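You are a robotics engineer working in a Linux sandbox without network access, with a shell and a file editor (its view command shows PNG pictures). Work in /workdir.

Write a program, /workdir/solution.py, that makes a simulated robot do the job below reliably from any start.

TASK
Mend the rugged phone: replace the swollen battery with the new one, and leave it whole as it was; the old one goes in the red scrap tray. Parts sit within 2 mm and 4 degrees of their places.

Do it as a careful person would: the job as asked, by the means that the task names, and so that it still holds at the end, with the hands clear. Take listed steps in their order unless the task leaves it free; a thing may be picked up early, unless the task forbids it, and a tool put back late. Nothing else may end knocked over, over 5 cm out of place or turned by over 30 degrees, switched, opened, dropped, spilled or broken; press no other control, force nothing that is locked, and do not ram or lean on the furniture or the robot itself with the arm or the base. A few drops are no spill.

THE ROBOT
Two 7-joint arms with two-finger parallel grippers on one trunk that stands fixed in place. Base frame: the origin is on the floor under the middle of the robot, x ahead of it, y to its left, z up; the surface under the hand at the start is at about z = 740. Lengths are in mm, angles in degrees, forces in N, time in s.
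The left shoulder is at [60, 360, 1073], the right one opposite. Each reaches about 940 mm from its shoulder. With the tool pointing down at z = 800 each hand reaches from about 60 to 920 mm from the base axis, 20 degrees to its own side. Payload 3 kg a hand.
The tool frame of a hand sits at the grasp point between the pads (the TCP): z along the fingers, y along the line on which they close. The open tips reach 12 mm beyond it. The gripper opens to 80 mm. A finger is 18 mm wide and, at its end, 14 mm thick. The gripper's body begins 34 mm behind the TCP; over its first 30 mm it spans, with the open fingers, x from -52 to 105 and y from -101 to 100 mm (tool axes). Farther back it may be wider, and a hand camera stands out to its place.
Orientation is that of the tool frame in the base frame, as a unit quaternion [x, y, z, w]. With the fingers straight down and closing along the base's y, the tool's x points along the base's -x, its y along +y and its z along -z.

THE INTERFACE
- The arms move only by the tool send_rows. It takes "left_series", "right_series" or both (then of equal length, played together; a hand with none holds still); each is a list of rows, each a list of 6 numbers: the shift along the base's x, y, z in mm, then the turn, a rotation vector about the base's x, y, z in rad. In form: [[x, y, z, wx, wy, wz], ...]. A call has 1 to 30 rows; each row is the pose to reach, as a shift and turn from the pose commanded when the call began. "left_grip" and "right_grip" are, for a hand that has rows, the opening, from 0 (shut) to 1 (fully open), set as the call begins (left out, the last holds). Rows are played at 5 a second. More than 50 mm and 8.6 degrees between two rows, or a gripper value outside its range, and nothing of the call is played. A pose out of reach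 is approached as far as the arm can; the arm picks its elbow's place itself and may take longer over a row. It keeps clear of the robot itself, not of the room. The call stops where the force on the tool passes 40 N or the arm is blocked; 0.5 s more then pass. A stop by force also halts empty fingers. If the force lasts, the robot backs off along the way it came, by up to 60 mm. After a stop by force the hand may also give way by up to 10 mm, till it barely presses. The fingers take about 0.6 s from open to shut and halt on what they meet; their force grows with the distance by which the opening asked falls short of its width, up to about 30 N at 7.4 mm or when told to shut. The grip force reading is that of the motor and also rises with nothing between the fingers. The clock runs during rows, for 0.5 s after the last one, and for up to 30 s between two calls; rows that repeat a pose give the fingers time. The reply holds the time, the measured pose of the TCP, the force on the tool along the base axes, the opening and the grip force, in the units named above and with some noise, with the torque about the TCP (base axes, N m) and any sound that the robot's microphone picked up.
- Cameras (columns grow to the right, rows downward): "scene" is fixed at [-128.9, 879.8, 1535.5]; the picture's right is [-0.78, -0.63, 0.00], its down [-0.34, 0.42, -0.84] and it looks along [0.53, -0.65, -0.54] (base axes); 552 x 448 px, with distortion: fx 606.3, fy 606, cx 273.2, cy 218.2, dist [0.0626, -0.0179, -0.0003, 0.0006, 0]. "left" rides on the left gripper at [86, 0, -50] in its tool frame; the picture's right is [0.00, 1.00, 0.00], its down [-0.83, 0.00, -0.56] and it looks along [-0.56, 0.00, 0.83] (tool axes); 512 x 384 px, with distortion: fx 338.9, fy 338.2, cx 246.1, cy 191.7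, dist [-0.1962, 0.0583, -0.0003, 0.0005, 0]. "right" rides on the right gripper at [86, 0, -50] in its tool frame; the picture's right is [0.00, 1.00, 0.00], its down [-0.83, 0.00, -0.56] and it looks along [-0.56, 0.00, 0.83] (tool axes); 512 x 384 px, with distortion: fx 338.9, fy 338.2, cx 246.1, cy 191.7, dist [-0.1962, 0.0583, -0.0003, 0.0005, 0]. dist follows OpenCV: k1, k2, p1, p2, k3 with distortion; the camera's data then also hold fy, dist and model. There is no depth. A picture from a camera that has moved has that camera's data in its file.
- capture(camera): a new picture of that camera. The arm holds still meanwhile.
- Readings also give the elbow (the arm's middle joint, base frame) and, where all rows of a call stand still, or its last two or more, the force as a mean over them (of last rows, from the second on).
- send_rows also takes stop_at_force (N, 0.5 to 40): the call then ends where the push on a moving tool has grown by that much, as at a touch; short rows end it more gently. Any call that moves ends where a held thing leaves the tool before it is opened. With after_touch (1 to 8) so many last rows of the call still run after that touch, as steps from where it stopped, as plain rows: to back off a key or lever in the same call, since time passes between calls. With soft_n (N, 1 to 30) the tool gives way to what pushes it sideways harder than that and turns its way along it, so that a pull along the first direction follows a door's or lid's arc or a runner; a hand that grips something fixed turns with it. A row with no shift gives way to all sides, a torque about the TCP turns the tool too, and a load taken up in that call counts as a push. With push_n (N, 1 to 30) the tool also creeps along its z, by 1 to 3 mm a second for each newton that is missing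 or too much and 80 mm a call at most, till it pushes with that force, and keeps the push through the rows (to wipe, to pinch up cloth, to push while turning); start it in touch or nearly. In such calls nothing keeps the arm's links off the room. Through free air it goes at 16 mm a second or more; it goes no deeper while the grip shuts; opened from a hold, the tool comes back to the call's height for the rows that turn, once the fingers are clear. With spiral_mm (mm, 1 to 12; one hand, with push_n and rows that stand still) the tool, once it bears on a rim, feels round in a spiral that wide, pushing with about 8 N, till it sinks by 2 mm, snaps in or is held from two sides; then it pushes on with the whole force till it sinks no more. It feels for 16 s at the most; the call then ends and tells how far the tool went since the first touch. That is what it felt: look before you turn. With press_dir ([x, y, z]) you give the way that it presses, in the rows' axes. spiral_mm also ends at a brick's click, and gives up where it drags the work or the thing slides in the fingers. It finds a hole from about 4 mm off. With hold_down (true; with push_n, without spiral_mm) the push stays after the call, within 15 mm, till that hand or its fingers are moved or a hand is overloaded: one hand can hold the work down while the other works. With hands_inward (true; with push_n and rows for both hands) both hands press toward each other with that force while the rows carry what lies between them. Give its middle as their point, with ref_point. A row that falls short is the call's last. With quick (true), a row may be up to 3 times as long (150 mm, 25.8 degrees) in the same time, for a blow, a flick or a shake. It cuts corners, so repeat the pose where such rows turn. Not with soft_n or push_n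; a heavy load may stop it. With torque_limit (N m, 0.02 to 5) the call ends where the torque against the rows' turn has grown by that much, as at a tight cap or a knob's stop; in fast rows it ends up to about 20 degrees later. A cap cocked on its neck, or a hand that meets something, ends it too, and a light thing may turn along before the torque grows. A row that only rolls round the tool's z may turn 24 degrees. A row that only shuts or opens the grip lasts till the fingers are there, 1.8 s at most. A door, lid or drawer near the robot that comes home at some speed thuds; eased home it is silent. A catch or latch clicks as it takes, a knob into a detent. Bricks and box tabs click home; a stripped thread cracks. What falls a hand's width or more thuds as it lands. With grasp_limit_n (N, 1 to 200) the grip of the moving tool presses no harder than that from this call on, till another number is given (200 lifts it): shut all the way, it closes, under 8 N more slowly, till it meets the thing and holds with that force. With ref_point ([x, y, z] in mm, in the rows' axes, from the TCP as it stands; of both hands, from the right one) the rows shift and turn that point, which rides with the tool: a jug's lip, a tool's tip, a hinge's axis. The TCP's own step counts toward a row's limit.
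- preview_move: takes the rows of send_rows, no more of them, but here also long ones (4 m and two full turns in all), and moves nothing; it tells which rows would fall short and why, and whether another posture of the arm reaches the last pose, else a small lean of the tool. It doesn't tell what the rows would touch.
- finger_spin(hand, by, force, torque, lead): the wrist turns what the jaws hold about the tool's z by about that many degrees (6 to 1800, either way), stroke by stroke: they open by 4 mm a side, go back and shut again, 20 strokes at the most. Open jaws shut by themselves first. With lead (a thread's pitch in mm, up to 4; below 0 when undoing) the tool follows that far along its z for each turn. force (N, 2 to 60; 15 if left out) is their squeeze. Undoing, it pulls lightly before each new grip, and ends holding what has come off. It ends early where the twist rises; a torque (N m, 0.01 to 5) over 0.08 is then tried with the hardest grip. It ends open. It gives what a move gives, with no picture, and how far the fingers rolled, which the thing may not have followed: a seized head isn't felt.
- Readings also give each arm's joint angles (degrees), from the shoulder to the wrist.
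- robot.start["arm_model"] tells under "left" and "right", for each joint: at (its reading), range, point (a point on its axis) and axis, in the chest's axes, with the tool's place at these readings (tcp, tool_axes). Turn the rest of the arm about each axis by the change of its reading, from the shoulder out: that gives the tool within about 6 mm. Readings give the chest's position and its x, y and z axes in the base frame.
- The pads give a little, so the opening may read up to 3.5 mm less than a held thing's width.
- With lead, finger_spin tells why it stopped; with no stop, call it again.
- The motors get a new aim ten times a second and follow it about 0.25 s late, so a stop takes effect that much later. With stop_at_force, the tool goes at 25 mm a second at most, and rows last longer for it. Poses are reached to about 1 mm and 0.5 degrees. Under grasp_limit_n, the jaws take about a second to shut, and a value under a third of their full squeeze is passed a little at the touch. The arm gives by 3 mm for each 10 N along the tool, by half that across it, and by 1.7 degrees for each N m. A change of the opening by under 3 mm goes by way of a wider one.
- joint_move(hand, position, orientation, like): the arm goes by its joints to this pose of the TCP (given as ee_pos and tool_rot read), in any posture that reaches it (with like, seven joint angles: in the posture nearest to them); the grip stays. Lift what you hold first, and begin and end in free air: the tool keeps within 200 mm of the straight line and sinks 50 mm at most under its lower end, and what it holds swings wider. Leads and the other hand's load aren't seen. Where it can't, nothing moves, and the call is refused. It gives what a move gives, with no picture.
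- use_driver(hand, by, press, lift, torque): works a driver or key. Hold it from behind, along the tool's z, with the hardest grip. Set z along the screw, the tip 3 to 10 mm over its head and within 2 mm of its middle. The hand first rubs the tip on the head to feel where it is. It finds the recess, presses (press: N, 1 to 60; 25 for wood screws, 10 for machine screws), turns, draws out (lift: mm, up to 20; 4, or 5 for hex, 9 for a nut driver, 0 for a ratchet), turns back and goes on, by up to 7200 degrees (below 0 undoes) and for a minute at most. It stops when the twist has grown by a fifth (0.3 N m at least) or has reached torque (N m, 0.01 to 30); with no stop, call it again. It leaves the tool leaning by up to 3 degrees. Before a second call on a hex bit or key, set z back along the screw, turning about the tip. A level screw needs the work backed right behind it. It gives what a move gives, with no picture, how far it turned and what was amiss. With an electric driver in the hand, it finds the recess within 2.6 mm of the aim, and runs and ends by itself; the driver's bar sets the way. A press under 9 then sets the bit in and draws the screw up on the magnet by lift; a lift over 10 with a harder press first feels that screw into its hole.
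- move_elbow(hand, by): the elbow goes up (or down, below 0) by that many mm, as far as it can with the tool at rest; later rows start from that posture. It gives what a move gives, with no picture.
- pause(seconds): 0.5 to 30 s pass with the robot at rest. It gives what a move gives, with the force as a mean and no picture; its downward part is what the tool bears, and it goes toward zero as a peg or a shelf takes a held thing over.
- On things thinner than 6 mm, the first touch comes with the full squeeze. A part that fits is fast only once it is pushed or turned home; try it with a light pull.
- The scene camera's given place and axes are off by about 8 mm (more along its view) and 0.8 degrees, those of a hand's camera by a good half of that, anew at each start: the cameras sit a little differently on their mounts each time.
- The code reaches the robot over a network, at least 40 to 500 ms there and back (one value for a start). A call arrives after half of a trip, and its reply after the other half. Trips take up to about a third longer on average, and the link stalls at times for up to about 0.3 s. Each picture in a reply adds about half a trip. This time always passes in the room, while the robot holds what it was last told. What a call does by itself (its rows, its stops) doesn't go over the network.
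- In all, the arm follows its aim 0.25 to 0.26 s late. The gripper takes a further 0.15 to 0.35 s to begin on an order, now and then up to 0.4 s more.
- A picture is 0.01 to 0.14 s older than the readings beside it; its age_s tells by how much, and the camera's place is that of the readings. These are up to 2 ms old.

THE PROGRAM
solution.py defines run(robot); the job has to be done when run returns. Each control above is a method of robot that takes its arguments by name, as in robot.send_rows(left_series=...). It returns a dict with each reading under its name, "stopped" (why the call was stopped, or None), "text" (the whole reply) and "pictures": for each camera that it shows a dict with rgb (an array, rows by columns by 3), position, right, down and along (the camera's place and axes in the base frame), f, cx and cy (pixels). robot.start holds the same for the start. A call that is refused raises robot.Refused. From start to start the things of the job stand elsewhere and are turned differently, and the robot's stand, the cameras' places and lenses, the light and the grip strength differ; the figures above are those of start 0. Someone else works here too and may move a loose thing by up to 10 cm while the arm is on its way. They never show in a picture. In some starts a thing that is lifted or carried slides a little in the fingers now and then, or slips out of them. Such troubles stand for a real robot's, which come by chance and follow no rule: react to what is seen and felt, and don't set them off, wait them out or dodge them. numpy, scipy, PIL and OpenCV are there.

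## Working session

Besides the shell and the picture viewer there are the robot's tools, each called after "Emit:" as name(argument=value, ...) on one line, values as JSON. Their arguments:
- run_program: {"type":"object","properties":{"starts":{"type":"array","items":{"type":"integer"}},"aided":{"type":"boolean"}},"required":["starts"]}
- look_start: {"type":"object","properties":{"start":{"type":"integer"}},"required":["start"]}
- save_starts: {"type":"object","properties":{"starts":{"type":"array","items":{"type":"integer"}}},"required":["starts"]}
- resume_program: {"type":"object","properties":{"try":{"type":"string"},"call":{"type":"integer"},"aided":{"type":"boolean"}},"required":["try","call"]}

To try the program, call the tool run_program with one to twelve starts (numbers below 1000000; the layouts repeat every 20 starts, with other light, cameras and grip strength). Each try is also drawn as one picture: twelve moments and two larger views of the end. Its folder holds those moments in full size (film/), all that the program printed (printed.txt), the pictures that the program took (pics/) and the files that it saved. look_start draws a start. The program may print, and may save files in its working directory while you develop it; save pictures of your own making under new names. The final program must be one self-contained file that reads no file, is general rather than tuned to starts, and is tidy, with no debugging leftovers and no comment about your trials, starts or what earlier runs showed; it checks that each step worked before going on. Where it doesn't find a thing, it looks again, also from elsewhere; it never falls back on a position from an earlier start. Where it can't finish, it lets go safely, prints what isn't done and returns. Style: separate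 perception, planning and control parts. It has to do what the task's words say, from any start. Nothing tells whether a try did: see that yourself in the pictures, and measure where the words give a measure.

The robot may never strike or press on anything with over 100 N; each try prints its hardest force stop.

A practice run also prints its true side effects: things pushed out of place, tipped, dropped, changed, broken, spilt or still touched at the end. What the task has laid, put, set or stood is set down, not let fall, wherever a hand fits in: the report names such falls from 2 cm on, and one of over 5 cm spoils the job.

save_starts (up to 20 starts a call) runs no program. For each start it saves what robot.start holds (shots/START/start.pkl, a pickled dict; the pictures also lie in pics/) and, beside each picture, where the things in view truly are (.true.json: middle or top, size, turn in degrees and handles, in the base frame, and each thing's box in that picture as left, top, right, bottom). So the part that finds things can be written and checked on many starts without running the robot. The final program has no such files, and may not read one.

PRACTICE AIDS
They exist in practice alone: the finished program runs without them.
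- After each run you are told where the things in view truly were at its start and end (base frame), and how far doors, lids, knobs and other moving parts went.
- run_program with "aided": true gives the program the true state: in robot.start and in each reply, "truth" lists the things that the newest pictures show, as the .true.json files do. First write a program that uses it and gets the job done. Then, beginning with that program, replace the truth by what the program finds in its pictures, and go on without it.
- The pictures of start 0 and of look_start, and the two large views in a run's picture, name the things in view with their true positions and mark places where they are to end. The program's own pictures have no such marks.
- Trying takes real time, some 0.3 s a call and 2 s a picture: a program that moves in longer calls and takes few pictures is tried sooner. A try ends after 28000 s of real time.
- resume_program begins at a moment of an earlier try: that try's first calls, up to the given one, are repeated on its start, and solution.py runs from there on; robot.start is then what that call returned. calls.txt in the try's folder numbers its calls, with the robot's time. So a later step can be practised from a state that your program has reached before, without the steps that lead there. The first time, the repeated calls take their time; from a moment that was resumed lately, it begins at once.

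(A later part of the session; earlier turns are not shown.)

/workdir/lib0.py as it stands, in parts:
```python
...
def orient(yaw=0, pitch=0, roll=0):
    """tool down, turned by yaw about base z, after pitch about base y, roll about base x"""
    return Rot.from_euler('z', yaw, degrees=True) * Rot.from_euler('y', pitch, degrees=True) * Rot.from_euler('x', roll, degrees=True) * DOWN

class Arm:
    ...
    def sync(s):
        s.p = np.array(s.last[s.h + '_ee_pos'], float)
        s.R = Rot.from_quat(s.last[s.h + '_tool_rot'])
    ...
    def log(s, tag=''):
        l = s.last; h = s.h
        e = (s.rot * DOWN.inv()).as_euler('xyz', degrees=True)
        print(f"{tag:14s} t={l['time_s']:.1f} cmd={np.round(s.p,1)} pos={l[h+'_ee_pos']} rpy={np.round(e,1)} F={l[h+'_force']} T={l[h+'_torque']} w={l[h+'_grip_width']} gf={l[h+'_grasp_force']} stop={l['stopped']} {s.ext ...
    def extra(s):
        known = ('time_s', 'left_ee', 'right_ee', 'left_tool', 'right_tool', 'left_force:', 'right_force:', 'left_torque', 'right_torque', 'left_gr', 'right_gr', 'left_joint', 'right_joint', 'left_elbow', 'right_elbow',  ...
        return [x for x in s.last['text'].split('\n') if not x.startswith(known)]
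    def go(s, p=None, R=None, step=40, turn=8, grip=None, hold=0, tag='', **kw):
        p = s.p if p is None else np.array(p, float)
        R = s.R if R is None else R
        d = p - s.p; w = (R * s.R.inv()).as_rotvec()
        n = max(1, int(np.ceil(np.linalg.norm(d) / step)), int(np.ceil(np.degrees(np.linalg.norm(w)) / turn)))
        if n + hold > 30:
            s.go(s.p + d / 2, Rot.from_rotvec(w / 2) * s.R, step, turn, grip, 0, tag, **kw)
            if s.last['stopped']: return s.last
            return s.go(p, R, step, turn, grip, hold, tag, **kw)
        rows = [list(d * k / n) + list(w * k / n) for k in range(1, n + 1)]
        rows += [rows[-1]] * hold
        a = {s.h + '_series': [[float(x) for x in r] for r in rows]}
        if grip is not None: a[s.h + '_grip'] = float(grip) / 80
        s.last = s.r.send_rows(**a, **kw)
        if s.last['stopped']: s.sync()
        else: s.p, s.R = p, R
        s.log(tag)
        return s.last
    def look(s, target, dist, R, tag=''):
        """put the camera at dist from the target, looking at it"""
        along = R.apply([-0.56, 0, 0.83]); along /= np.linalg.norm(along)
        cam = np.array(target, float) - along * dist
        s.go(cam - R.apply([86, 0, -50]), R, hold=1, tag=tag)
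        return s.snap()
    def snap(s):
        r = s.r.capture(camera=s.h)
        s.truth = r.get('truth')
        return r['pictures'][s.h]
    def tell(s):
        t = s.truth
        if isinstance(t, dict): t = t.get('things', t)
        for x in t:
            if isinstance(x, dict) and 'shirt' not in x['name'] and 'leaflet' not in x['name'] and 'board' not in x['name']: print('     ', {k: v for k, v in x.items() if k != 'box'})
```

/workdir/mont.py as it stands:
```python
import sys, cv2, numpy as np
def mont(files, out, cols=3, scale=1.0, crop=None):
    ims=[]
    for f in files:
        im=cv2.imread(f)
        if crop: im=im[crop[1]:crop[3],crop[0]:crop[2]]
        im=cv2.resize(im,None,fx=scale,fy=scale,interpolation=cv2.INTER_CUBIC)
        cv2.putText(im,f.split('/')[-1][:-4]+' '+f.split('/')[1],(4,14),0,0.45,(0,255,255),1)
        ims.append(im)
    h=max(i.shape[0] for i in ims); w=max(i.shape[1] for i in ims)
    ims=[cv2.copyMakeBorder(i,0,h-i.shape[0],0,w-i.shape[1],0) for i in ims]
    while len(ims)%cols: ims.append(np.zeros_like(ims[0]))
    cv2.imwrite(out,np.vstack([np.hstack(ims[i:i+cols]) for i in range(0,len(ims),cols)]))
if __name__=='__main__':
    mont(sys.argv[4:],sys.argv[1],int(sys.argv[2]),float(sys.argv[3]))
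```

View /workdir/runs/005_start0/film.png

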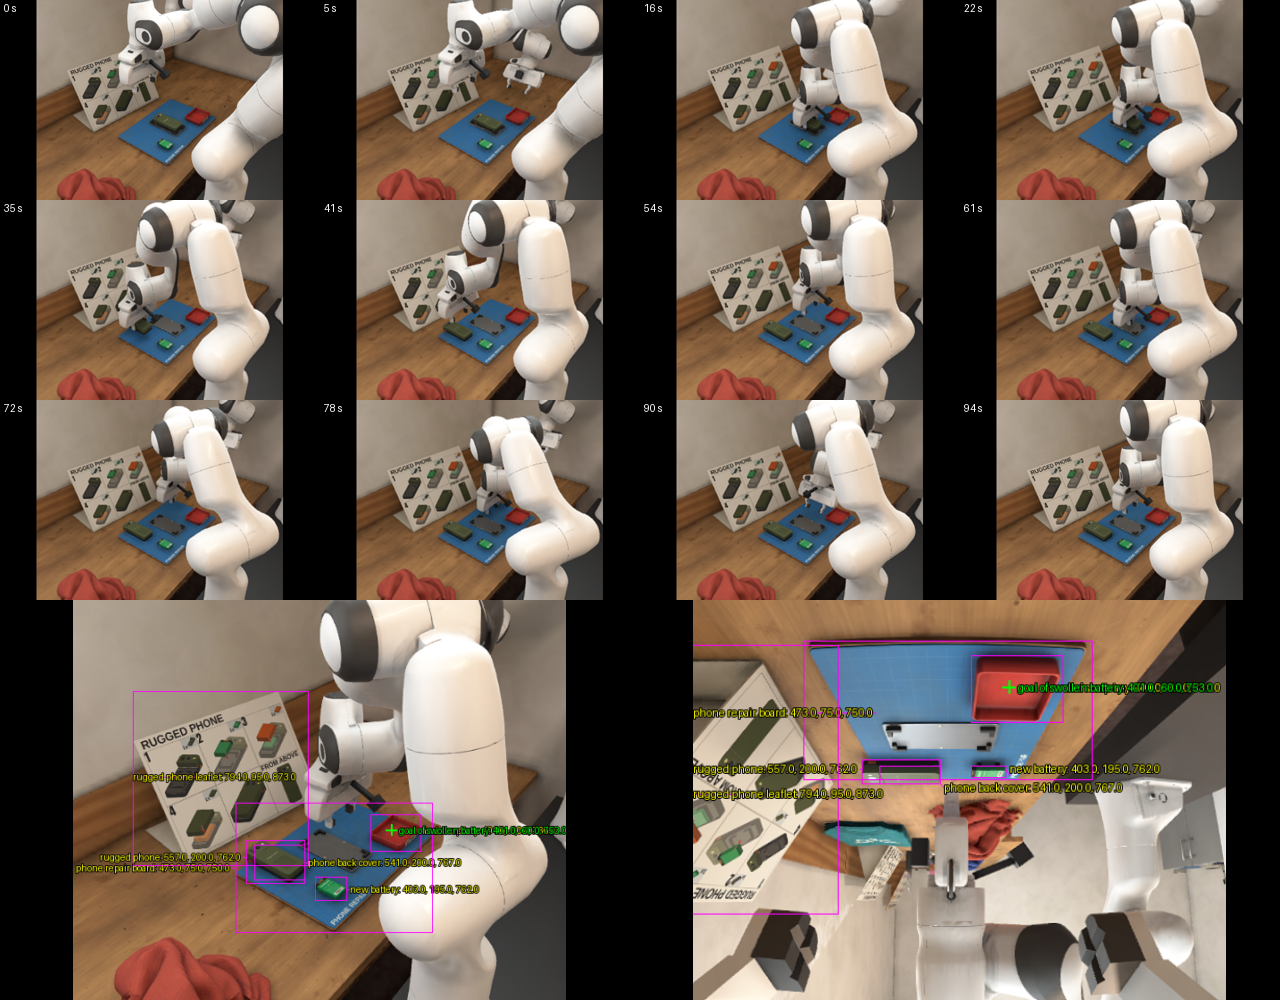

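```bash
cd /workdir; cat > exp4.py <<'EOF'
def views(L, c):
    L.look(c, 150, orient(0,34))
    L.look(c, 150, orient(0,0))
    L.look(c, 140, orient(-90,-10))
    L.look(c, 150, orient(-90,25)); L.tell()
    L.go([467,75,860], orient())
def hold(Rr):
    Rr.go([560,75,900], orient(180,-20))
    Rr.go([541,75,800], hold=2, step=25, grip=20, tag='holder')
    Rr.go([541,75,788], step=1.5, stop_at_force=3, tag='touch')
    Rr.go(hold=3, push_n=6, hold_down=True, press_dir=[0,0,-1], tag='hold'); Rr.sync()
def unhold(Rr):
    Rr.go(Rr.p+[5,0,20], step=10)
    Rr.go([580,75,920])
    Rr.go([560,-250,1000], orient(170,0))
def run(robot):
    L = Arm(robot, 'left'); Rr = Arm(robot, 'right')
    Rr.go([560,-250,1000], orient(170,0))
    L.go([450,75,900], orient(0,-10))
    L.go([450,75,779.5], step=20, hold=1, grip=72)
    L.go(grip=0, hold=4, tag='shut')
    hold(Rr)
    robot.capture(camera='scene'); L.snap(); Rr.snap()
    for k in range(8):
        L.go(L.p+[0,0,1.0], hold=2, tag='lift')
    unhold(Rr)
    L.go(L.p+[0,0,26], step=5, hold=2, tag='lift')
    L.snap(); L.tell()
    L.go([523,200,813], hold=1)
    L.go([523,200,772], hold=1)
    L.go([523,200,758], step=1.5, stop_at_force=3, tag='down')
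    L.go(grip=72, hold=3)
    L.go([523,200,860])
    views(L, [467,75,776])
EOF
cat lib0.py exp4.py > solution.py
```

```text
(no output)
```

Emit:
run_program(starts=[0], aided=true)

```text
start 0: the program ran to its end; ended at 64 s after 38 calls; force stops 0; side effects: none; picture: runs/006_start0/film.png
truly, at the start (base frame, mm): new battery middle [403.0, 195.0, 762.0], turned -90.0 degrees; phone back cover middle [467.0, 75.0, 771.0], turned -90.0 degrees; scrap red top [401.0, -60.0, 753.0], turned -90.0 degrees; rugged phone middle [483.0, 75.0, 766.0], turned -90.0 degrees; phone repair board middle [473.0, 75.0, 750.0], turned -90.0 degrees; red scrap tray middle [401.0, -60.0, 760.0], turned -90.0 degrees; rugged phone leaflet middle [794.0, 95.0, 873.0], turned -97.0 degrees; red staff t-shirt middle [402.0, 581.0, 782.0]
truly, at the end (base frame, mm): new battery middle [403.0, 195.0, 762.0], turned -90.0 degrees; inner seal lid middle [467.0, 75.0, 770.0], turned -90.0 degrees; phone back cover middle [539.0, 200.0, 756.0], turned -90.0 degrees; scrap red top [401.0, -60.0, 753.0], turned -90.0 degrees; rugged phone middle [483.0, 75.0, 766.0], turned -90.0 degrees; phone repair board middle [473.0, 75.0, 750.0], turned -90.0 degrees; red scrap tray middle [401.0, -60.0, 760.0], turned -90.0 degrees; rugged phone leaflet middle [794.0, 95.0, 873.0], turned -97.0 degrees
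[522.7 199.9 765.6] pos=[522.7, 199.9, 765.6] rpy=[ -0.1 -10.1   0.1] F=[0.7, 0.4, -0.5] T=[0.0, -0.03, 0.01] w=57.2 gf=30.1 stop=stopped in row 4 (left hand): the force on the tool changed by as much as was asked; the commanded pose now lies on the row's line, as far along as the tool got ["stopped in row 4 (left hand): the force on the tool changed by as much as was asked; the commanded pose now lies on the row's line, as far along as the tool got"]
               t=48.5 cmd=[522.7 199.9 765.6] pos=[522.7, 199.9, 765.6] rpy=[ -0.1 -10.1   0.1] F=[-0.6, -0.3, 0.2] T=[0.0, -0.01, 0.0] w=72.0 gf=0.1 stop=None ['left_mean force: [-0.12, 0.15, 0.03]', 'right_mean force: [-0.03, 0.07, 0.11]']
               t=49.8 cmd=[523. 200. 860.] pos=[522.3, 199.2, 859.7] rpy=[ -0.1 -10.1   0.1] F=[0.3, -0.1, -0.8] T=[-0.03, -0.01, -0.01] w=72.0 gf=0.2 stop=None []
               t=52.0 cmd=[510.3  75.  836.5] pos=[510.5, 75.3, 836.2] rpy=[-0.  34.1 -0.1] F=[0.3, 0.8, -0.2] T=[0.0, -0.04, 0.02] w=72.0 gf=0.1 stop=None []
               t=54.3 cmd=[469.1  75.  850.3] pos=[469.4, 75.3, 850.6] rpy=[0.  0.1 0.1] F=[-0.9, -1.1, -0.3] T=[0.02, -0.02, -0.02] w=72.0 gf=0.0 stop=None []
               t=58.0 cmd=[467.   78.9 842.4] pos=[466.9, 78.8, 842.4] rpy=[  0.2  -9.9 -89.9] F=[0.0, -1.1, 0.0] T=[-0.02, 0.02, 0.01] w=72.0 gf=0.1 stop=None []
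               t=60.3 cmd=[467.   41.7 842.5] pos=[466.8, 42.0, 842.2] rpy=[  0.   25.2 -90. ] F=[0.7, -0.1, -0.2] T=[-0.03, 0.03, 0.0] w=72.0 gf=0.0 stop=None []
      {'name': 'new battery', 'centre': [403.0, 195.0, 762.0], 'size': [36.0, 58.0, 9.0], 'yaw': -90.0, 'tilt': 0, 'foot_top_z': [757.0, 766.0]}
      {'name': 'inner seal lid', 'centre': [467.0, 75.0, 770.0], 'size': [46.0, 68.0, 12.0], 'yaw': -90.0, 'tilt': 0, 'foot_top_z': [764.0, 776.0]}
      {'name': 'phone back cover', 'centre': [539.0, 200.0, 756.0], 'size': [58.0, 103.0, 14.0], 'yaw': -90.0, 'tilt': 0, 'foot_top_z': [749.0, 763.0]}
      {'name': 'scrap red', 'top': [401.0, -60.0, 753.0], 'size': [94.0, 78.0], 'yaw': -90.0}
      {'name': 'rugged phone', 'centre': [483.0, 75.0, 766.0], 'size': [58.0, 136.0, 25.0], 'yaw': -90.0, 'tilt': 0, 'foot_top_z': [753.0, 778.0]}
      {'name': 'red scrap tray', 'centre': [401.0, -60.0, 760.0], 'size': [100.0, 84.0, 22.0], 'yaw': -90.0, 'tilt': 0, 'foot_top_z': [749.0, 771.0]}
               t=63.9 cmd=[467.  75. 860.] pos=[467.1, 74.6, 860.1] rpy=[-0.1  0.3 -0. ] F=[0.0, -0.1, -0.2] T=[0.03, 0.01, 0.01] w=72.0 gf=0.2 stop=None []
```

```bash
cd /workdir; grep -v "^      {" runs/006_start0/printed.txt | cut -c1-330 | head -22; cat runs/006_start0/calls.txt | wc -l;  python mont.py my/m.png 3 1.3 $(ls runs/006_start0/pics/*.png | grep -v 000_)
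```

```text
               t=5.1 cmd=[ 560. -250. 1000.] pos=[559.9, -250.3, 1000.3] rpy=[ -0.2  -0.  170.2] F=[-0.1, 0.7, 0.9] T=[-0.01, 0.01, 0.02] w=79.9 gf=0.0 stop=None []
               t=7.3 cmd=[450.  75. 900.] pos=[449.3, 75.1, 900.8] rpy=[  0.1 -10.1   0.2] F=[-0.1, 0.7, 0.4] T=[-0.01, 0.0, -0.03] w=80.0 gf=0.1 stop=None []
               t=9.7 cmd=[450.   75.  779.5] pos=[450.1, 75.2, 779.9] rpy=[ -0.1 -10.1   0.1] F=[-0.6, -0.5, -0.3] T=[0.02, -0.02, 0.03] w=72.0 gf=0.0 stop=None []
shut           t=11.8 cmd=[450.   75.  779.5] pos=[450.1, 75.0, 779.8] rpy=[ -0.1 -10.1   0.1] F=[0.5, 0.3, -1.0] T=[0.0, 0.0, 0.05] w=57.2 gf=29.7 stop=None ['left_mean force: [0.03, 0.05, 0.08]', 'right_mean force: [-0.31, 0.02, 0.03]']
               t=14.4 cmd=[560.  75. 900.] pos=[559.5, 74.8, 899.6] rpy=[  0.3 -20.  179.8] F=[0.5, -0.4, -0.1] T=[0.01, 0.05, -0.01] w=79.9 gf=0.1 stop=None []
holder         t=17.4 cmd=[541.  75. 800.] pos=[540.6, 74.8, 800.1] rpy=[ 1.000e-01 -1.990e+01  1.799e+02] F=[-0.2, 0.5, 0.7] T=[-0.01, 0.0, -0.02] w=19.8 gf=0.0 stop=None ['left_mean force: [-0.16, 0.47, -0.06]', 'right_mean force: [-0.26, 0.21, -0.28]']
touch          t=19.7 cmd=[541.1  75.  792.8] pos=[541.1, 75.0, 792.8] rpy=[ 1.000e-01 -1.990e+01  1.799e+02] F=[-0.4, -0.4, 1.0] T=[-0.03, -0.02, -0.02] w=19.8 gf=0.1 stop=stopped in row 8 (right hand): the force on the tool changed by as much as was asked; the commanded pose now lies on the row's line, as far along as the tool
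hold           t=21.2 cmd=[541.1  75.  792.8] pos=[541.1, 75.1, 792.6] rpy=[  0.  -19.8 179.9] F=[-0.8, 0.9, 3.4] T=[0.01, -0.01, 0.03] w=19.8 gf=0.0 stop=None ['left_mean force: [-0.13, 0.77, 0.14]', 'right_mean force: [-1.21, -1.46, 5.6]', 'right_still pressing with: 6']
lift           t=23.8 cmd=[450.   75.  780.5] pos=[450.0, 75.0, 780.0] rpy=[ -0.1 -10.    0.1] F=[0.6, -0.7, -2.9] T=[0.03, 0.08, 0.02] w=57.2 gf=29.7 stop=None ['left_mean force: [0.6, -0.16, -1.52]', 'right_mean force: [-1.14, -0.95, 6.18]', 'right_still pressing with: 6']
lift           t=25.3 cmd=[450.   75.  781.5] pos=[450.0, 75.0, 780.2] rpy=[-0.1 -9.9  0.1] F=[0.4, -0.8, -2.3] T=[-0.02, 0.08, -0.02] w=57.2 gf=29.9 stop=None ['left_mean force: [0.64, -0.02, -1.89]', 'right_mean force: [-1.48, -1.39, 5.79]', 'right_still pressing with: 6']
lift           t=26.7 cmd=[450.   75.  782.5] pos=[450.1, 75.4, 780.7] rpy=[-0.1 -9.6  0. ] F=[1.4, -0.1, -4.8] T=[0.0, 0.31, 0.01] w=57.2 gf=28.8 stop=None ['left_mean force: [1.76, 0.04, -3.84]', 'right_mean force: [-0.89, -0.97, 5.56]', 'right_still pressing with: 6']
lift           t=28.1 cmd=[450.   75.  783.5] pos=[449.7, 75.2, 784.2] rpy=[ -0.1 -10.1   0.1] F=[0.3, -0.2, 1.0] T=[-0.02, -0.02, 0.04] w=57.2 gf=30.0 stop=None ['left_mean force: [0.43, 0.17, -0.78]', 'right_mean force: [-0.02, 0.01, 6.23]', 'right_still pressing with: 6', 'heard: pop']
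lift           t=29.4 cmd=[450.   75.  784.5] pos=[449.7, 75.3, 784.0] rpy=[ -0.1 -10.1   0.1] F=[-0.7, 0.4, 0.1] T=[-0.03, 0.01, 0.02] w=57.2 gf=29.9 stop=None ['left_mean force: [0.26, 0.07, -0.2]', 'right_mean force: [-0.17, 0.31, 6.1]', 'right_still pressing with: 6']
lift           t=30.8 cmd=[450.   75.  785.5] pos=[449.8, 75.3, 784.0] rpy=[ -0.1 -10.1   0.1] F=[0.0, -0.7, -1.2] T=[0.01, 0.02, 0.0] w=57.2 gf=29.7 stop=None ['left_mean force: [-0.1, -0.14, -0.36]', 'right_mean force: [-0.34, 0.1, 6.25]', 'right_still pressing with: 6']
lift           t=32.2 cmd=[450.   75.  786.5] pos=[449.7, 75.3, 784.0] rpy=[ -0.1 -10.1   0.1] F=[-1.1, -0.3, 0.2] T=[0.0, 0.0, 0.01] w=57.2 gf=29.6 stop=None ['left_mean force: [0.14, 0.08, -0.49]', 'right_mean force: [-0.17, 0.09, 6.09]', 'right_still pressing with: 6']
lift           t=33.5 cmd=[450.   75.  787.5] pos=[449.7, 75.3, 784.0] rpy=[ -0.1 -10.1   0.1] F=[-0.3, 0.4, 0.2] T=[-0.01, -0.02, 0.0] w=57.2 gf=29.9 stop=None ['left_mean force: [0.06, 0.17, 0.16]', 'right_mean force: [0.05, -0.2, 5.95]', 'right_still pressing with: 6']
               t=34.9 cmd=[546.1  75.1 812.6] pos=[546.3, 75.1, 809.7] rpy=[ 1.000e-01 -1.990e+01  1.799e+02] F=[-0.4, 0.8, 0.2] T=[0.0, -0.02, -0.02] w=19.6 gf=0.0 stop=None []
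               t=36.2 cmd=[580.  75. 920.] pos=[579.5, 74.4, 916.2] rpy=[  0.  -19.9 179.9] F=[0.6, -1.1, 0.5] T=[-0.01, 0.06, 0.02] w=19.6 gf=0.0 stop=None []
               t=39.1 cmd=[ 560. -250. 1000.] pos=[560.5, -250.4, 995.6] rpy=[  0.   -0.3 170.1] F=[-0.1, -0.1, -0.4] T=[-0.02, -0.01, 0.01] w=19.6 gf=0.0 stop=None []
lift           t=41.4 cmd=[450.   75.  813.5] pos=[449.4, 75.2, 809.9] rpy=[ -0.1 -10.1   0.1] F=[-0.6, 0.6, 0.1] T=[0.02, -0.01, 0.04] w=57.2 gf=29.8 stop=None ['left_mean force: [0.01, 0.28, -0.18]', 'right_mean force: [0.33, -0.23, -0.08]']
               t=43.5 cmd=[523. 200. 813.] pos=[521.4, 200.0, 809.6] rpy=[ -0.1 -10.1   0.1] F=[-0.2, -0.1, -0.1] T=[-0.02, -0.02, 0.01] w=57.2 gf=29.9 stop=None []
               t=44.9 cmd=[523. 200. 772.] pos=[522.3, 200.3, 768.9] rpy=[ -0.1 -10.1   0.1] F=[0.2, -0.6, -0.2] T=[-0.03, 0.0, 0.02] w=57.2 gf=30.1 stop=None []
38
```

View /workdir/my/m.png

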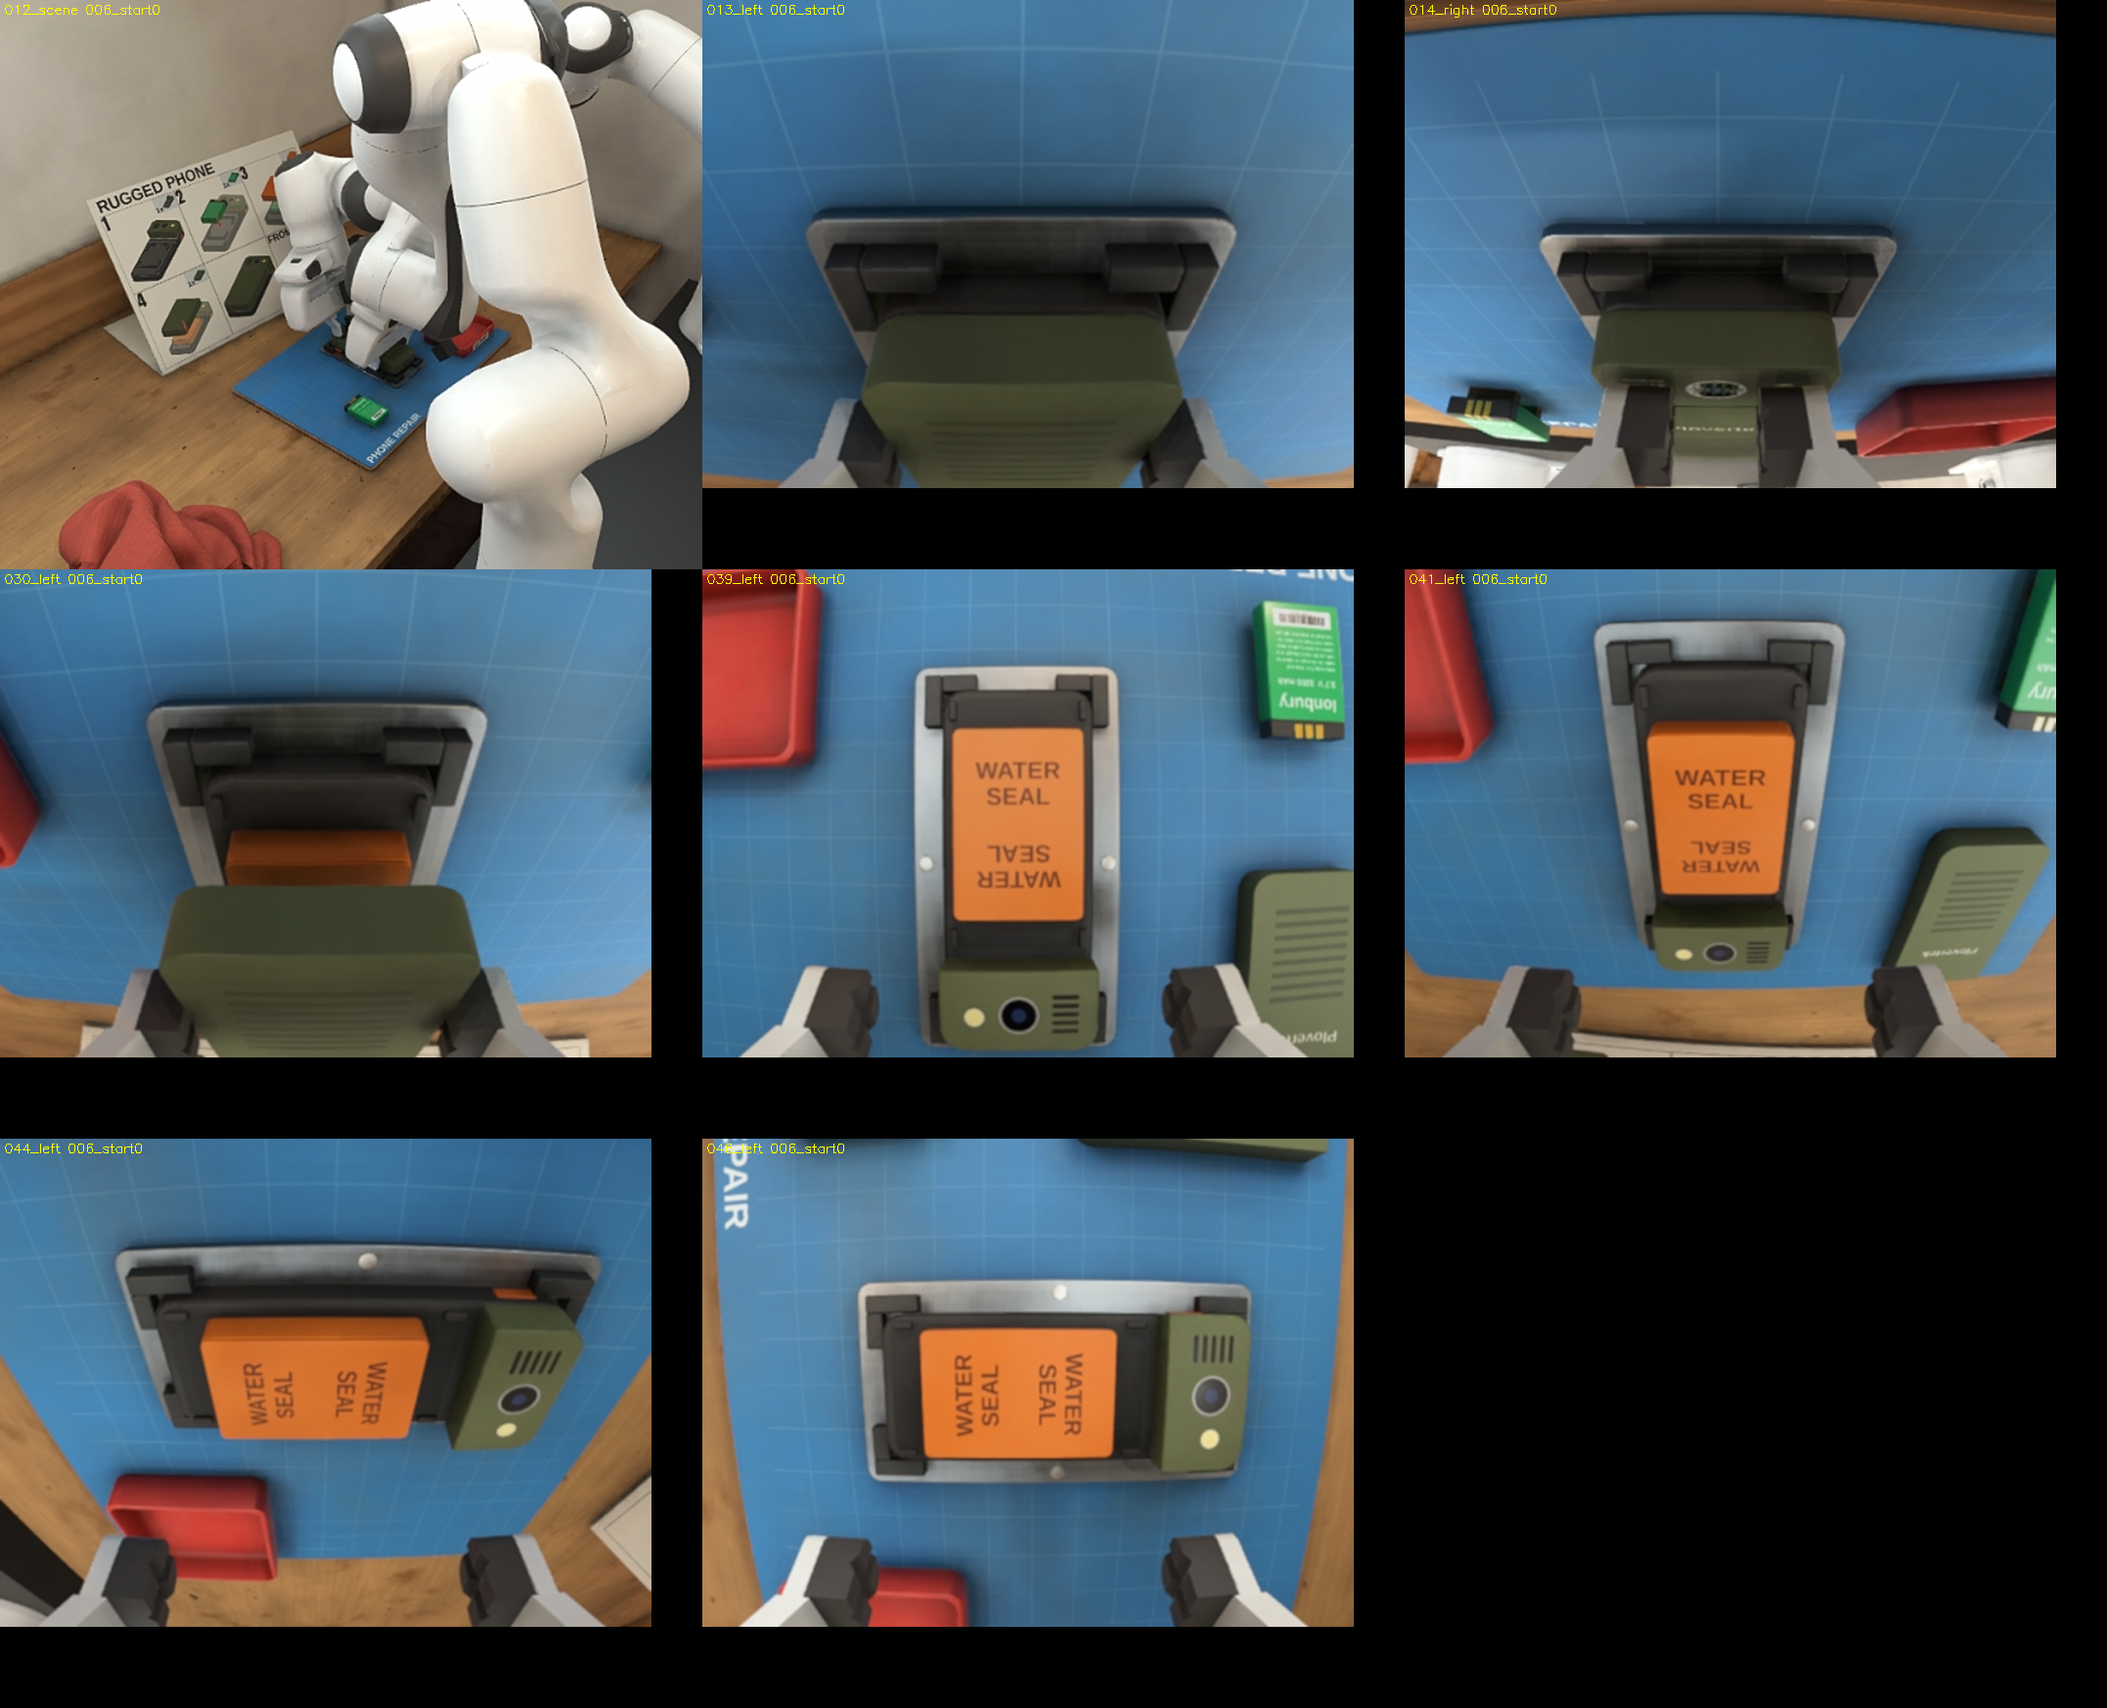

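```bash
cd /workdir; python - <<'EOF'
s=open('lib0.py').read()
s=s.replace("""        p = s.p if p is None else np.array(p, float)
        R = s.R if R is None else R
""","""        if p is not None and not rel: s.p = s.pos
        p = s.p if p is None else (s.p + p if rel else np.array(p, float))
        R = s.R if R is None else R
""").replace("hold=0, tag='', **kw):","hold=0, tag='', rel=False, **kw):").replace("grip, 0, tag, **kw)","grip, 0, tag, False, **kw)").replace("grip, hold, tag, **kw)","grip, hold, tag, False, **kw)")
s=s.replace("stop={l['stopped']}","stop={bool(l['stopped'])}").replace("rpy={np.round(e,1)}","rpy={np.round(e,1).tolist()}").replace("cmd={np.round(s.p,1)}","cmd={np.round(s.p,1).tolist()}")
s=s.replace("return [x for x in","return [x[:110] for x in")
open('lib0.py','w').write(s)
EOF
cat > exp5.py <<'EOF'
def views(L, c):
    L.look(c, 130, orient(0,34))
    L.look(c, 130, orient(0,0))
    L.look(c, 125, orient(-90,-10))
    L.look(c, 130, orient(-90,25)); L.tell()
    L.go([467,75,860], orient())
def hold(Rr):
    Rr.go([560,75,900], orient(180,-24))
    Rr.go([541,75,800], hold=2, step=25, grip=20, tag='holder')
    Rr.go([541,75,788], step=1.5, stop_at_force=3, tag='touch')
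    Rr.go(hold=3, push_n=6, hold_down=True, press_dir=[0,0,-1], tag='hold'); Rr.sync()
def unhold(Rr):
    Rr.go([5,0,20], step=10, rel=True)
    Rr.go([580,75,920])
    Rr.go([560,-250,1000], orient(170,0))
def run(robot):
    L = Arm(robot, 'left'); Rr = Arm(robot, 'right')
    L.go([455,75,800], orient(0,-10), hold=1, grip=60)
    L.go([455,75,778.6], step=8, hold=1)
    L.go(grip=0, hold=4, tag='shut')
    hold(Rr)
    L.snap()
    for k in range(8):
        L.go([0,0,1.0], hold=2, tag='lift', rel=True)
    unhold(Rr)
    L.go([0,0,26], step=5, hold=2, tag='lift', rel=True)
    L.snap(); L.tell()
    L.go([530,-40,813], hold=1)
    L.go([530,-40,772], hold=1)
    L.go([530,-40,758], step=1.5, stop_at_force=3, tag='down')
    L.go(grip=60, hold=3)
    L.go([530,-40,860])
    views(L, [467,75,772])
EOF
cat lib0.py exp5.py > solution.py
```

```text
(no output)
```

Emit:
resume_program(try="006_start0", call=38, aided=true)

```text
start 0: the program ran to its end; ended at 119 s after 35 calls; force stops 0; side effects: none; picture: runs/007_start0/film.png
truly, at the start (base frame, mm): new battery middle [403.0, 195.0, 762.0], turned -90.0 degrees; phone back cover middle [467.0, 75.0, 771.0], turned -90.0 degrees; scrap red top [401.0, -60.0, 753.0], turned -90.0 degrees; rugged phone middle [483.0, 75.0, 766.0], turned -90.0 degrees; phone repair board middle [473.0, 75.0, 750.0], turned -90.0 degrees; red scrap tray middle [401.0, -60.0, 760.0], turned -90.0 degrees; rugged phone leaflet middle [794.0, 95.0, 873.0], turned -97.0 degrees; red staff t-shirt middle [402.0, 581.0, 782.0]
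truly, at the end (base frame, mm): new battery middle [403.0, 196.0, 762.0], turned -90.0 degrees; inner seal lid middle [541.0, -41.0, 755.0], turned -90.0 degrees; phone back cover middle [539.0, 201.0, 756.0], turned -90.0 degrees; swollen battery middle [467.0, 76.0, 769.0], turned -91.0 degrees; scrap red top [401.0, -59.0, 753.0], turned -90.0 degrees; rugged phone middle [483.0, 76.0, 766.0], turned -90.0 degrees; phone repair board middle [473.0, 76.0, 750.0], turned -90.0 degrees; red scrap tray middle [401.0, -59.0, 760.0], turned -90.0 degrees; rugged phone leaflet middle [794.0, 95.0, 873.0], turned -97.0 degrees
     t=101.4 cmd=[529.8, -40.6, 764.9] pos=[529.8, -40.6, 764.9] rpy=[0.3, -10.3, -0.3] F=[-1.1, -0.1, 0.6] T=[-0.02, -0.03, 0.01] w=45.5 gf=30.2 stop=True ['stopped in row 6 (left hand): the force on the tool changed by as much as was asked; the commanded pose now li']
               t=103.4 cmd=[529.8, -40.6, 764.9] pos=[529.8, -40.6, 764.9] rpy=[0.3, -10.2, -0.3] F=[-1.1, 0.4, 0.4] T=[0.04, -0.02, -0.01] w=60.1 gf=0.1 stop=False ['left_mean force: [-0.17, 0.17, -0.04]', 'right_mean force: [0.19, -0.06, 0.19]']
               t=104.7 cmd=[530.0, -40.0, 860.0] pos=[530.8, -38.7, 860.4] rpy=[0.1, -10.2, -0.2] F=[-1.0, -0.3, 0.0] T=[-0.02, -0.02, 0.0] w=60.1 gf=0.1 stop=False []
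               t=106.9 cmd=[510.3, 75.0, 812.5] pos=[509.5, 73.4, 812.8] rpy=[-0.3, 34.1, -0.2] F=[-0.5, -0.1, -0.2] T=[0.0, -0.02, 0.02] w=60.1 gf=0.1 stop=False []
               t=109.2 cmd=[480.3, 75.0, 829.8] pos=[481.0, 75.5, 829.6] rpy=[0.2, 0.2, -0.1] F=[-0.2, -1.1, -0.1] T=[0.02, -0.01, 0.05] w=60.1 gf=0.1 stop=False []
               t=112.9 cmd=[467.0, 68.5, 827.6] pos=[466.1, 68.4, 827.1] rpy=[0.1, -10.0, -90.0] F=[0.5, 1.1, -0.8] T=[0.01, 0.01, -0.02] w=60.1 gf=0.1 stop=False []
               t=115.3 cmd=[467.0, 38.5, 818.7] pos=[467.2, 38.8, 819.3] rpy=[0.0, 25.1, -90.2] F=[0.6, 0.1, -0.3] T=[0.0, -0.02, -0.04] w=60.1 gf=0.0 stop=False []
      {'name': 'new battery', 'centre': [403.0, 196.0, 762.0], 'size': [36.0, 58.0, 9.0], 'yaw': -90.0, 'tilt': 0, 'foot_top_z': [757.0, 766.0]}
      {'name': 'inner seal lid', 'centre': [541.0, -41.0, 755.0], 'size': [46.0, 68.0, 12.0], 'yaw': -90.0, 'tilt': 0, 'foot_top_z': [749.0, 761.0]}
      {'name': 'phone back cover', 'centre': [539.0, 201.0, 756.0], 'size': [58.0, 103.0, 14.0], 'yaw': -90.0, 'tilt': 0, 'foot_top_z': [749.0, 763.0]}
      {'name': 'swollen battery', 'centre': [467.0, 76.0, 769.0], 'size': [36.0, 58.0, 9.0], 'yaw': -91.0, 'tilt': 0, 'foot_top_z': [764.0, 773.0]}
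      {'name': 'scrap red', 'top': [401.0, -59.0, 753.0], 'size': [94.0, 78.0], 'yaw': -90.0}
      {'name': 'rugged phone', 'centre': [483.0, 76.0, 766.0], 'size': [58.0, 136.0, 25.0], 'yaw': -90.0, 'tilt': 0, 'foot_top_z': [753.0, 778.0]}
      {'name': 'red scrap tray', 'centre': [401.0, -59.0, 760.0], 'size': [100.0, 84.0, 22.0], 'yaw': -90.0, 'tilt': 0, 'foot_top_z': [749.0, 771.0]}
               t=118.8 cmd=[467.0, 75.0, 860.0] pos=[467.5, 75.2, 859.9] rpy=[-0.0, -0.1, 0.1] F=[-0.1, 0.0, -1.6] T=[-0.01, 0.05, -0.01] w=60.1 gf=0.1 stop=False []
```

```bash
cd /workdir; grep -v "^      {" runs/007_start0/printed.txt | cut -c1-300 | head -20; cat runs/007_start0/calls.txt | wc -l;  python mont.py my/m.png 3 1.3 $(ls runs/007_start0/pics/*.png | grep -v 000_)
```

```text
               t=64.6 cmd=[455.0, 75.0, 800.0] pos=[455.2, 74.4, 800.7] rpy=[0.3, -10.3, -0.3] F=[-0.1, 0.0, 0.4] T=[0.0, 0.0, 0.01] w=59.9 gf=0.1 stop=False []
               t=66.2 cmd=[455.0, 75.0, 778.6] pos=[455.2, 75.7, 777.4] rpy=[0.4, -10.2, -0.3] F=[-0.2, -0.2, 0.4] T=[0.01, -0.01, 0.02] w=59.9 gf=0.1 stop=False []
shut           t=68.3 cmd=[455.0, 75.0, 778.6] pos=[455.1, 75.8, 778.2] rpy=[0.0, -10.2, -0.3] F=[-0.6, -0.5, 0.1] T=[0.02, 0.0, -0.03] w=45.4 gf=29.9 stop=False ['left_mean force: [-0.27, -0.2, 0.64]', 'right_mean force: [0.01, 0.01, 0.02]']
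               t=71.0 cmd=[560.0, 75.0, 900.0] pos=[560.0, 74.0, 899.6] rpy=[0.1, -24.1, 179.8] F=[0.0, -0.7, 0.2] T=[0.0, 0.01, 0.01] w=20.3 gf=0.0 stop=False []
holder         t=73.1 cmd=[541.0, 75.0, 800.0] pos=[541.1, 75.1, 800.7] rpy=[-0.1, -23.9, 179.8] F=[0.1, -0.3, -0.3] T=[-0.02, -0.03, 0.0] w=20.3 gf=0.0 stop=False ['left_mean force: [-0.15, 0.09, -0.1]', 'right_mean force: [0.18, -0.15, -0.55]']
touch          t=75.3 cmd=[540.7, 75.1, 793.3] pos=[540.7, 75.1, 793.3] rpy=[0.1, -23.9, 179.8] F=[-0.5, 0.0, -0.5] T=[0.01, 0.01, 0.01] w=20.3 gf=0.4 stop=True ['stopped in row 7 (right hand): the force on the tool changed by as much as was asked; the commanded pose now l']
hold           t=76.9 cmd=[540.7, 75.1, 793.3] pos=[540.8, 75.2, 793.0] rpy=[0.1, -23.9, 179.8] F=[-0.8, -1.9, 6.4] T=[-0.07, 0.02, 0.01] w=20.5 gf=0.9 stop=False ['left_mean force: [0.42, -0.47, -0.05]', 'right_mean force: [-1.84, -1.97, 5.63]', 'right_still pressing with: 6']
lift           t=78.7 cmd=[455.0, 75.0, 779.6] pos=[455.0, 75.5, 778.2] rpy=[0.5, -10.1, -0.3] F=[0.6, -1.3, -0.9] T=[0.13, 0.11, -0.01] w=45.4 gf=29.6 stop=False ['left_mean force: [1.12, -0.82, -1.32]', 'right_mean force: [-1.83, -2.09, 6.46]', 'right_still pressing with: 6']
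lift           t=80.0 cmd=[455.0, 75.0, 780.6] pos=[455.1, 75.8, 778.8] rpy=[0.4, -9.8, -0.3] F=[3.2, -0.5, -3.6] T=[0.16, 0.27, 0.0] w=45.4 gf=30.4 stop=False ['left_mean force: [1.64, -0.69, -3.03]', 'right_mean force: [-1.6, -1.34, 6.07]', 'right_still pressing with: 6']
lift           t=81.4 cmd=[455.0, 75.0, 781.6] pos=[455.1, 75.9, 779.2] rpy=[0.4, -9.8, -0.1] F=[3.0, 0.3, -3.2] T=[0.15, 0.27, 0.0] w=45.4 gf=30.0 stop=False ['left_mean force: [2.06, -0.26, -3.84]', 'right_mean force: [-1.38, -1.94, 6.02]', 'right_still pressing with: 6']
lift           t=82.7 cmd=[455.0, 75.0, 782.6] pos=[455.1, 75.9, 782.3] rpy=[0.3, -10.2, -0.3] F=[0.4, 0.1, -0.1] T=[0.03, 0.01, -0.03] w=45.4 gf=29.9 stop=False ['left_mean force: [-0.44, 0.08, -0.14]', 'right_mean force: [0.05, -0.22, 5.61]', 'right_still pressing with: 6', 'heard: pop']
lift           t=84.0 cmd=[455.0, 75.0, 783.6] pos=[455.0, 76.0, 783.0] rpy=[0.3, -10.2, -0.3] F=[-0.3, 0.4, 0.3] T=[0.0, 0.01, -0.01] w=45.4 gf=29.8 stop=False ['left_mean force: [0.06, -0.3, -0.09]', 'right_mean force: [0.4, 0.0, 5.93]', 'right_still pressing with: 6']
lift           t=85.4 cmd=[455.0, 75.0, 784.6] pos=[455.0, 76.1, 784.2] rpy=[0.3, -10.2, -0.3] F=[-0.5, 0.0, 0.0] T=[0.02, -0.02, -0.01] w=45.4 gf=29.7 stop=False ['left_mean force: [0.04, 0.07, 0.02]', 'right_mean force: [0.22, 0.28, 5.86]', 'right_still pressing with: 6']
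lift           t=86.7 cmd=[455.0, 75.0, 785.6] pos=[454.7, 76.2, 785.2] rpy=[0.3, -10.2, -0.3] F=[-0.4, 0.8, 0.1] T=[-0.01, 0.0, -0.02] w=45.4 gf=29.9 stop=False ['left_mean force: [-0.02, -0.17, -0.31]', 'right_mean force: [0.42, -0.05, 6.22]', 'right_still pressing with: 6']
lift           t=88.1 cmd=[455.0, 75.0, 786.6] pos=[454.9, 75.8, 786.4] rpy=[0.3, -10.2, -0.3] F=[0.5, 0.2, -0.4] T=[0.0, 0.01, -0.02] w=45.4 gf=29.9 stop=False ['left_mean force: [-0.24, 0.1, -0.07]', 'right_mean force: [0.18, -0.35, 5.99]', 'right_still pressing with: 6']
               t=89.5 cmd=[545.8, 75.2, 813.0] pos=[546.0, 75.8, 810.4] rpy=[-0.1, -23.9, 179.8] F=[-0.5, 0.0, -0.5] T=[-0.03, -0.02, 0.02] w=20.1 gf=0.1 stop=False []
               t=90.9 cmd=[580.0, 75.0, 920.0] pos=[578.6, 75.5, 920.9] rpy=[-0.1, -23.9, 179.8] F=[0.9, -0.6, -0.7] T=[0.01, 0.02, -0.03] w=20.1 gf=0.0 stop=False []
               t=93.6 cmd=[560.0, -250.0, 1000.0] pos=[562.0, -250.9, 998.2] rpy=[0.1, -0.2, 170.2] F=[-0.5, -0.6, 0.5] T=[-0.05, -0.01, -0.01] w=20.1 gf=0.1 stop=False []
lift           t=95.9 cmd=[455.0, 75.0, 812.6] pos=[454.9, 75.7, 811.9] rpy=[0.3, -10.2, -0.3] F=[-0.4, -0.4, -0.6] T=[-0.03, 0.01, 0.02] w=45.5 gf=30.2 stop=False ['left_mean force: [0.09, -0.19, -0.08]', 'right_mean force: [0.27, -0.36, 0.09]']
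               t=98.0 cmd=[530.0, -40.0, 813.0] pos=[530.1, -39.4, 814.7] rpy=[0.3, -10.2, -0.3] F=[-0.3, -0.6, -0.3] T=[0.01, -0.02, 0.03] w=45.5 gf=29.9 stop=False []
73
```

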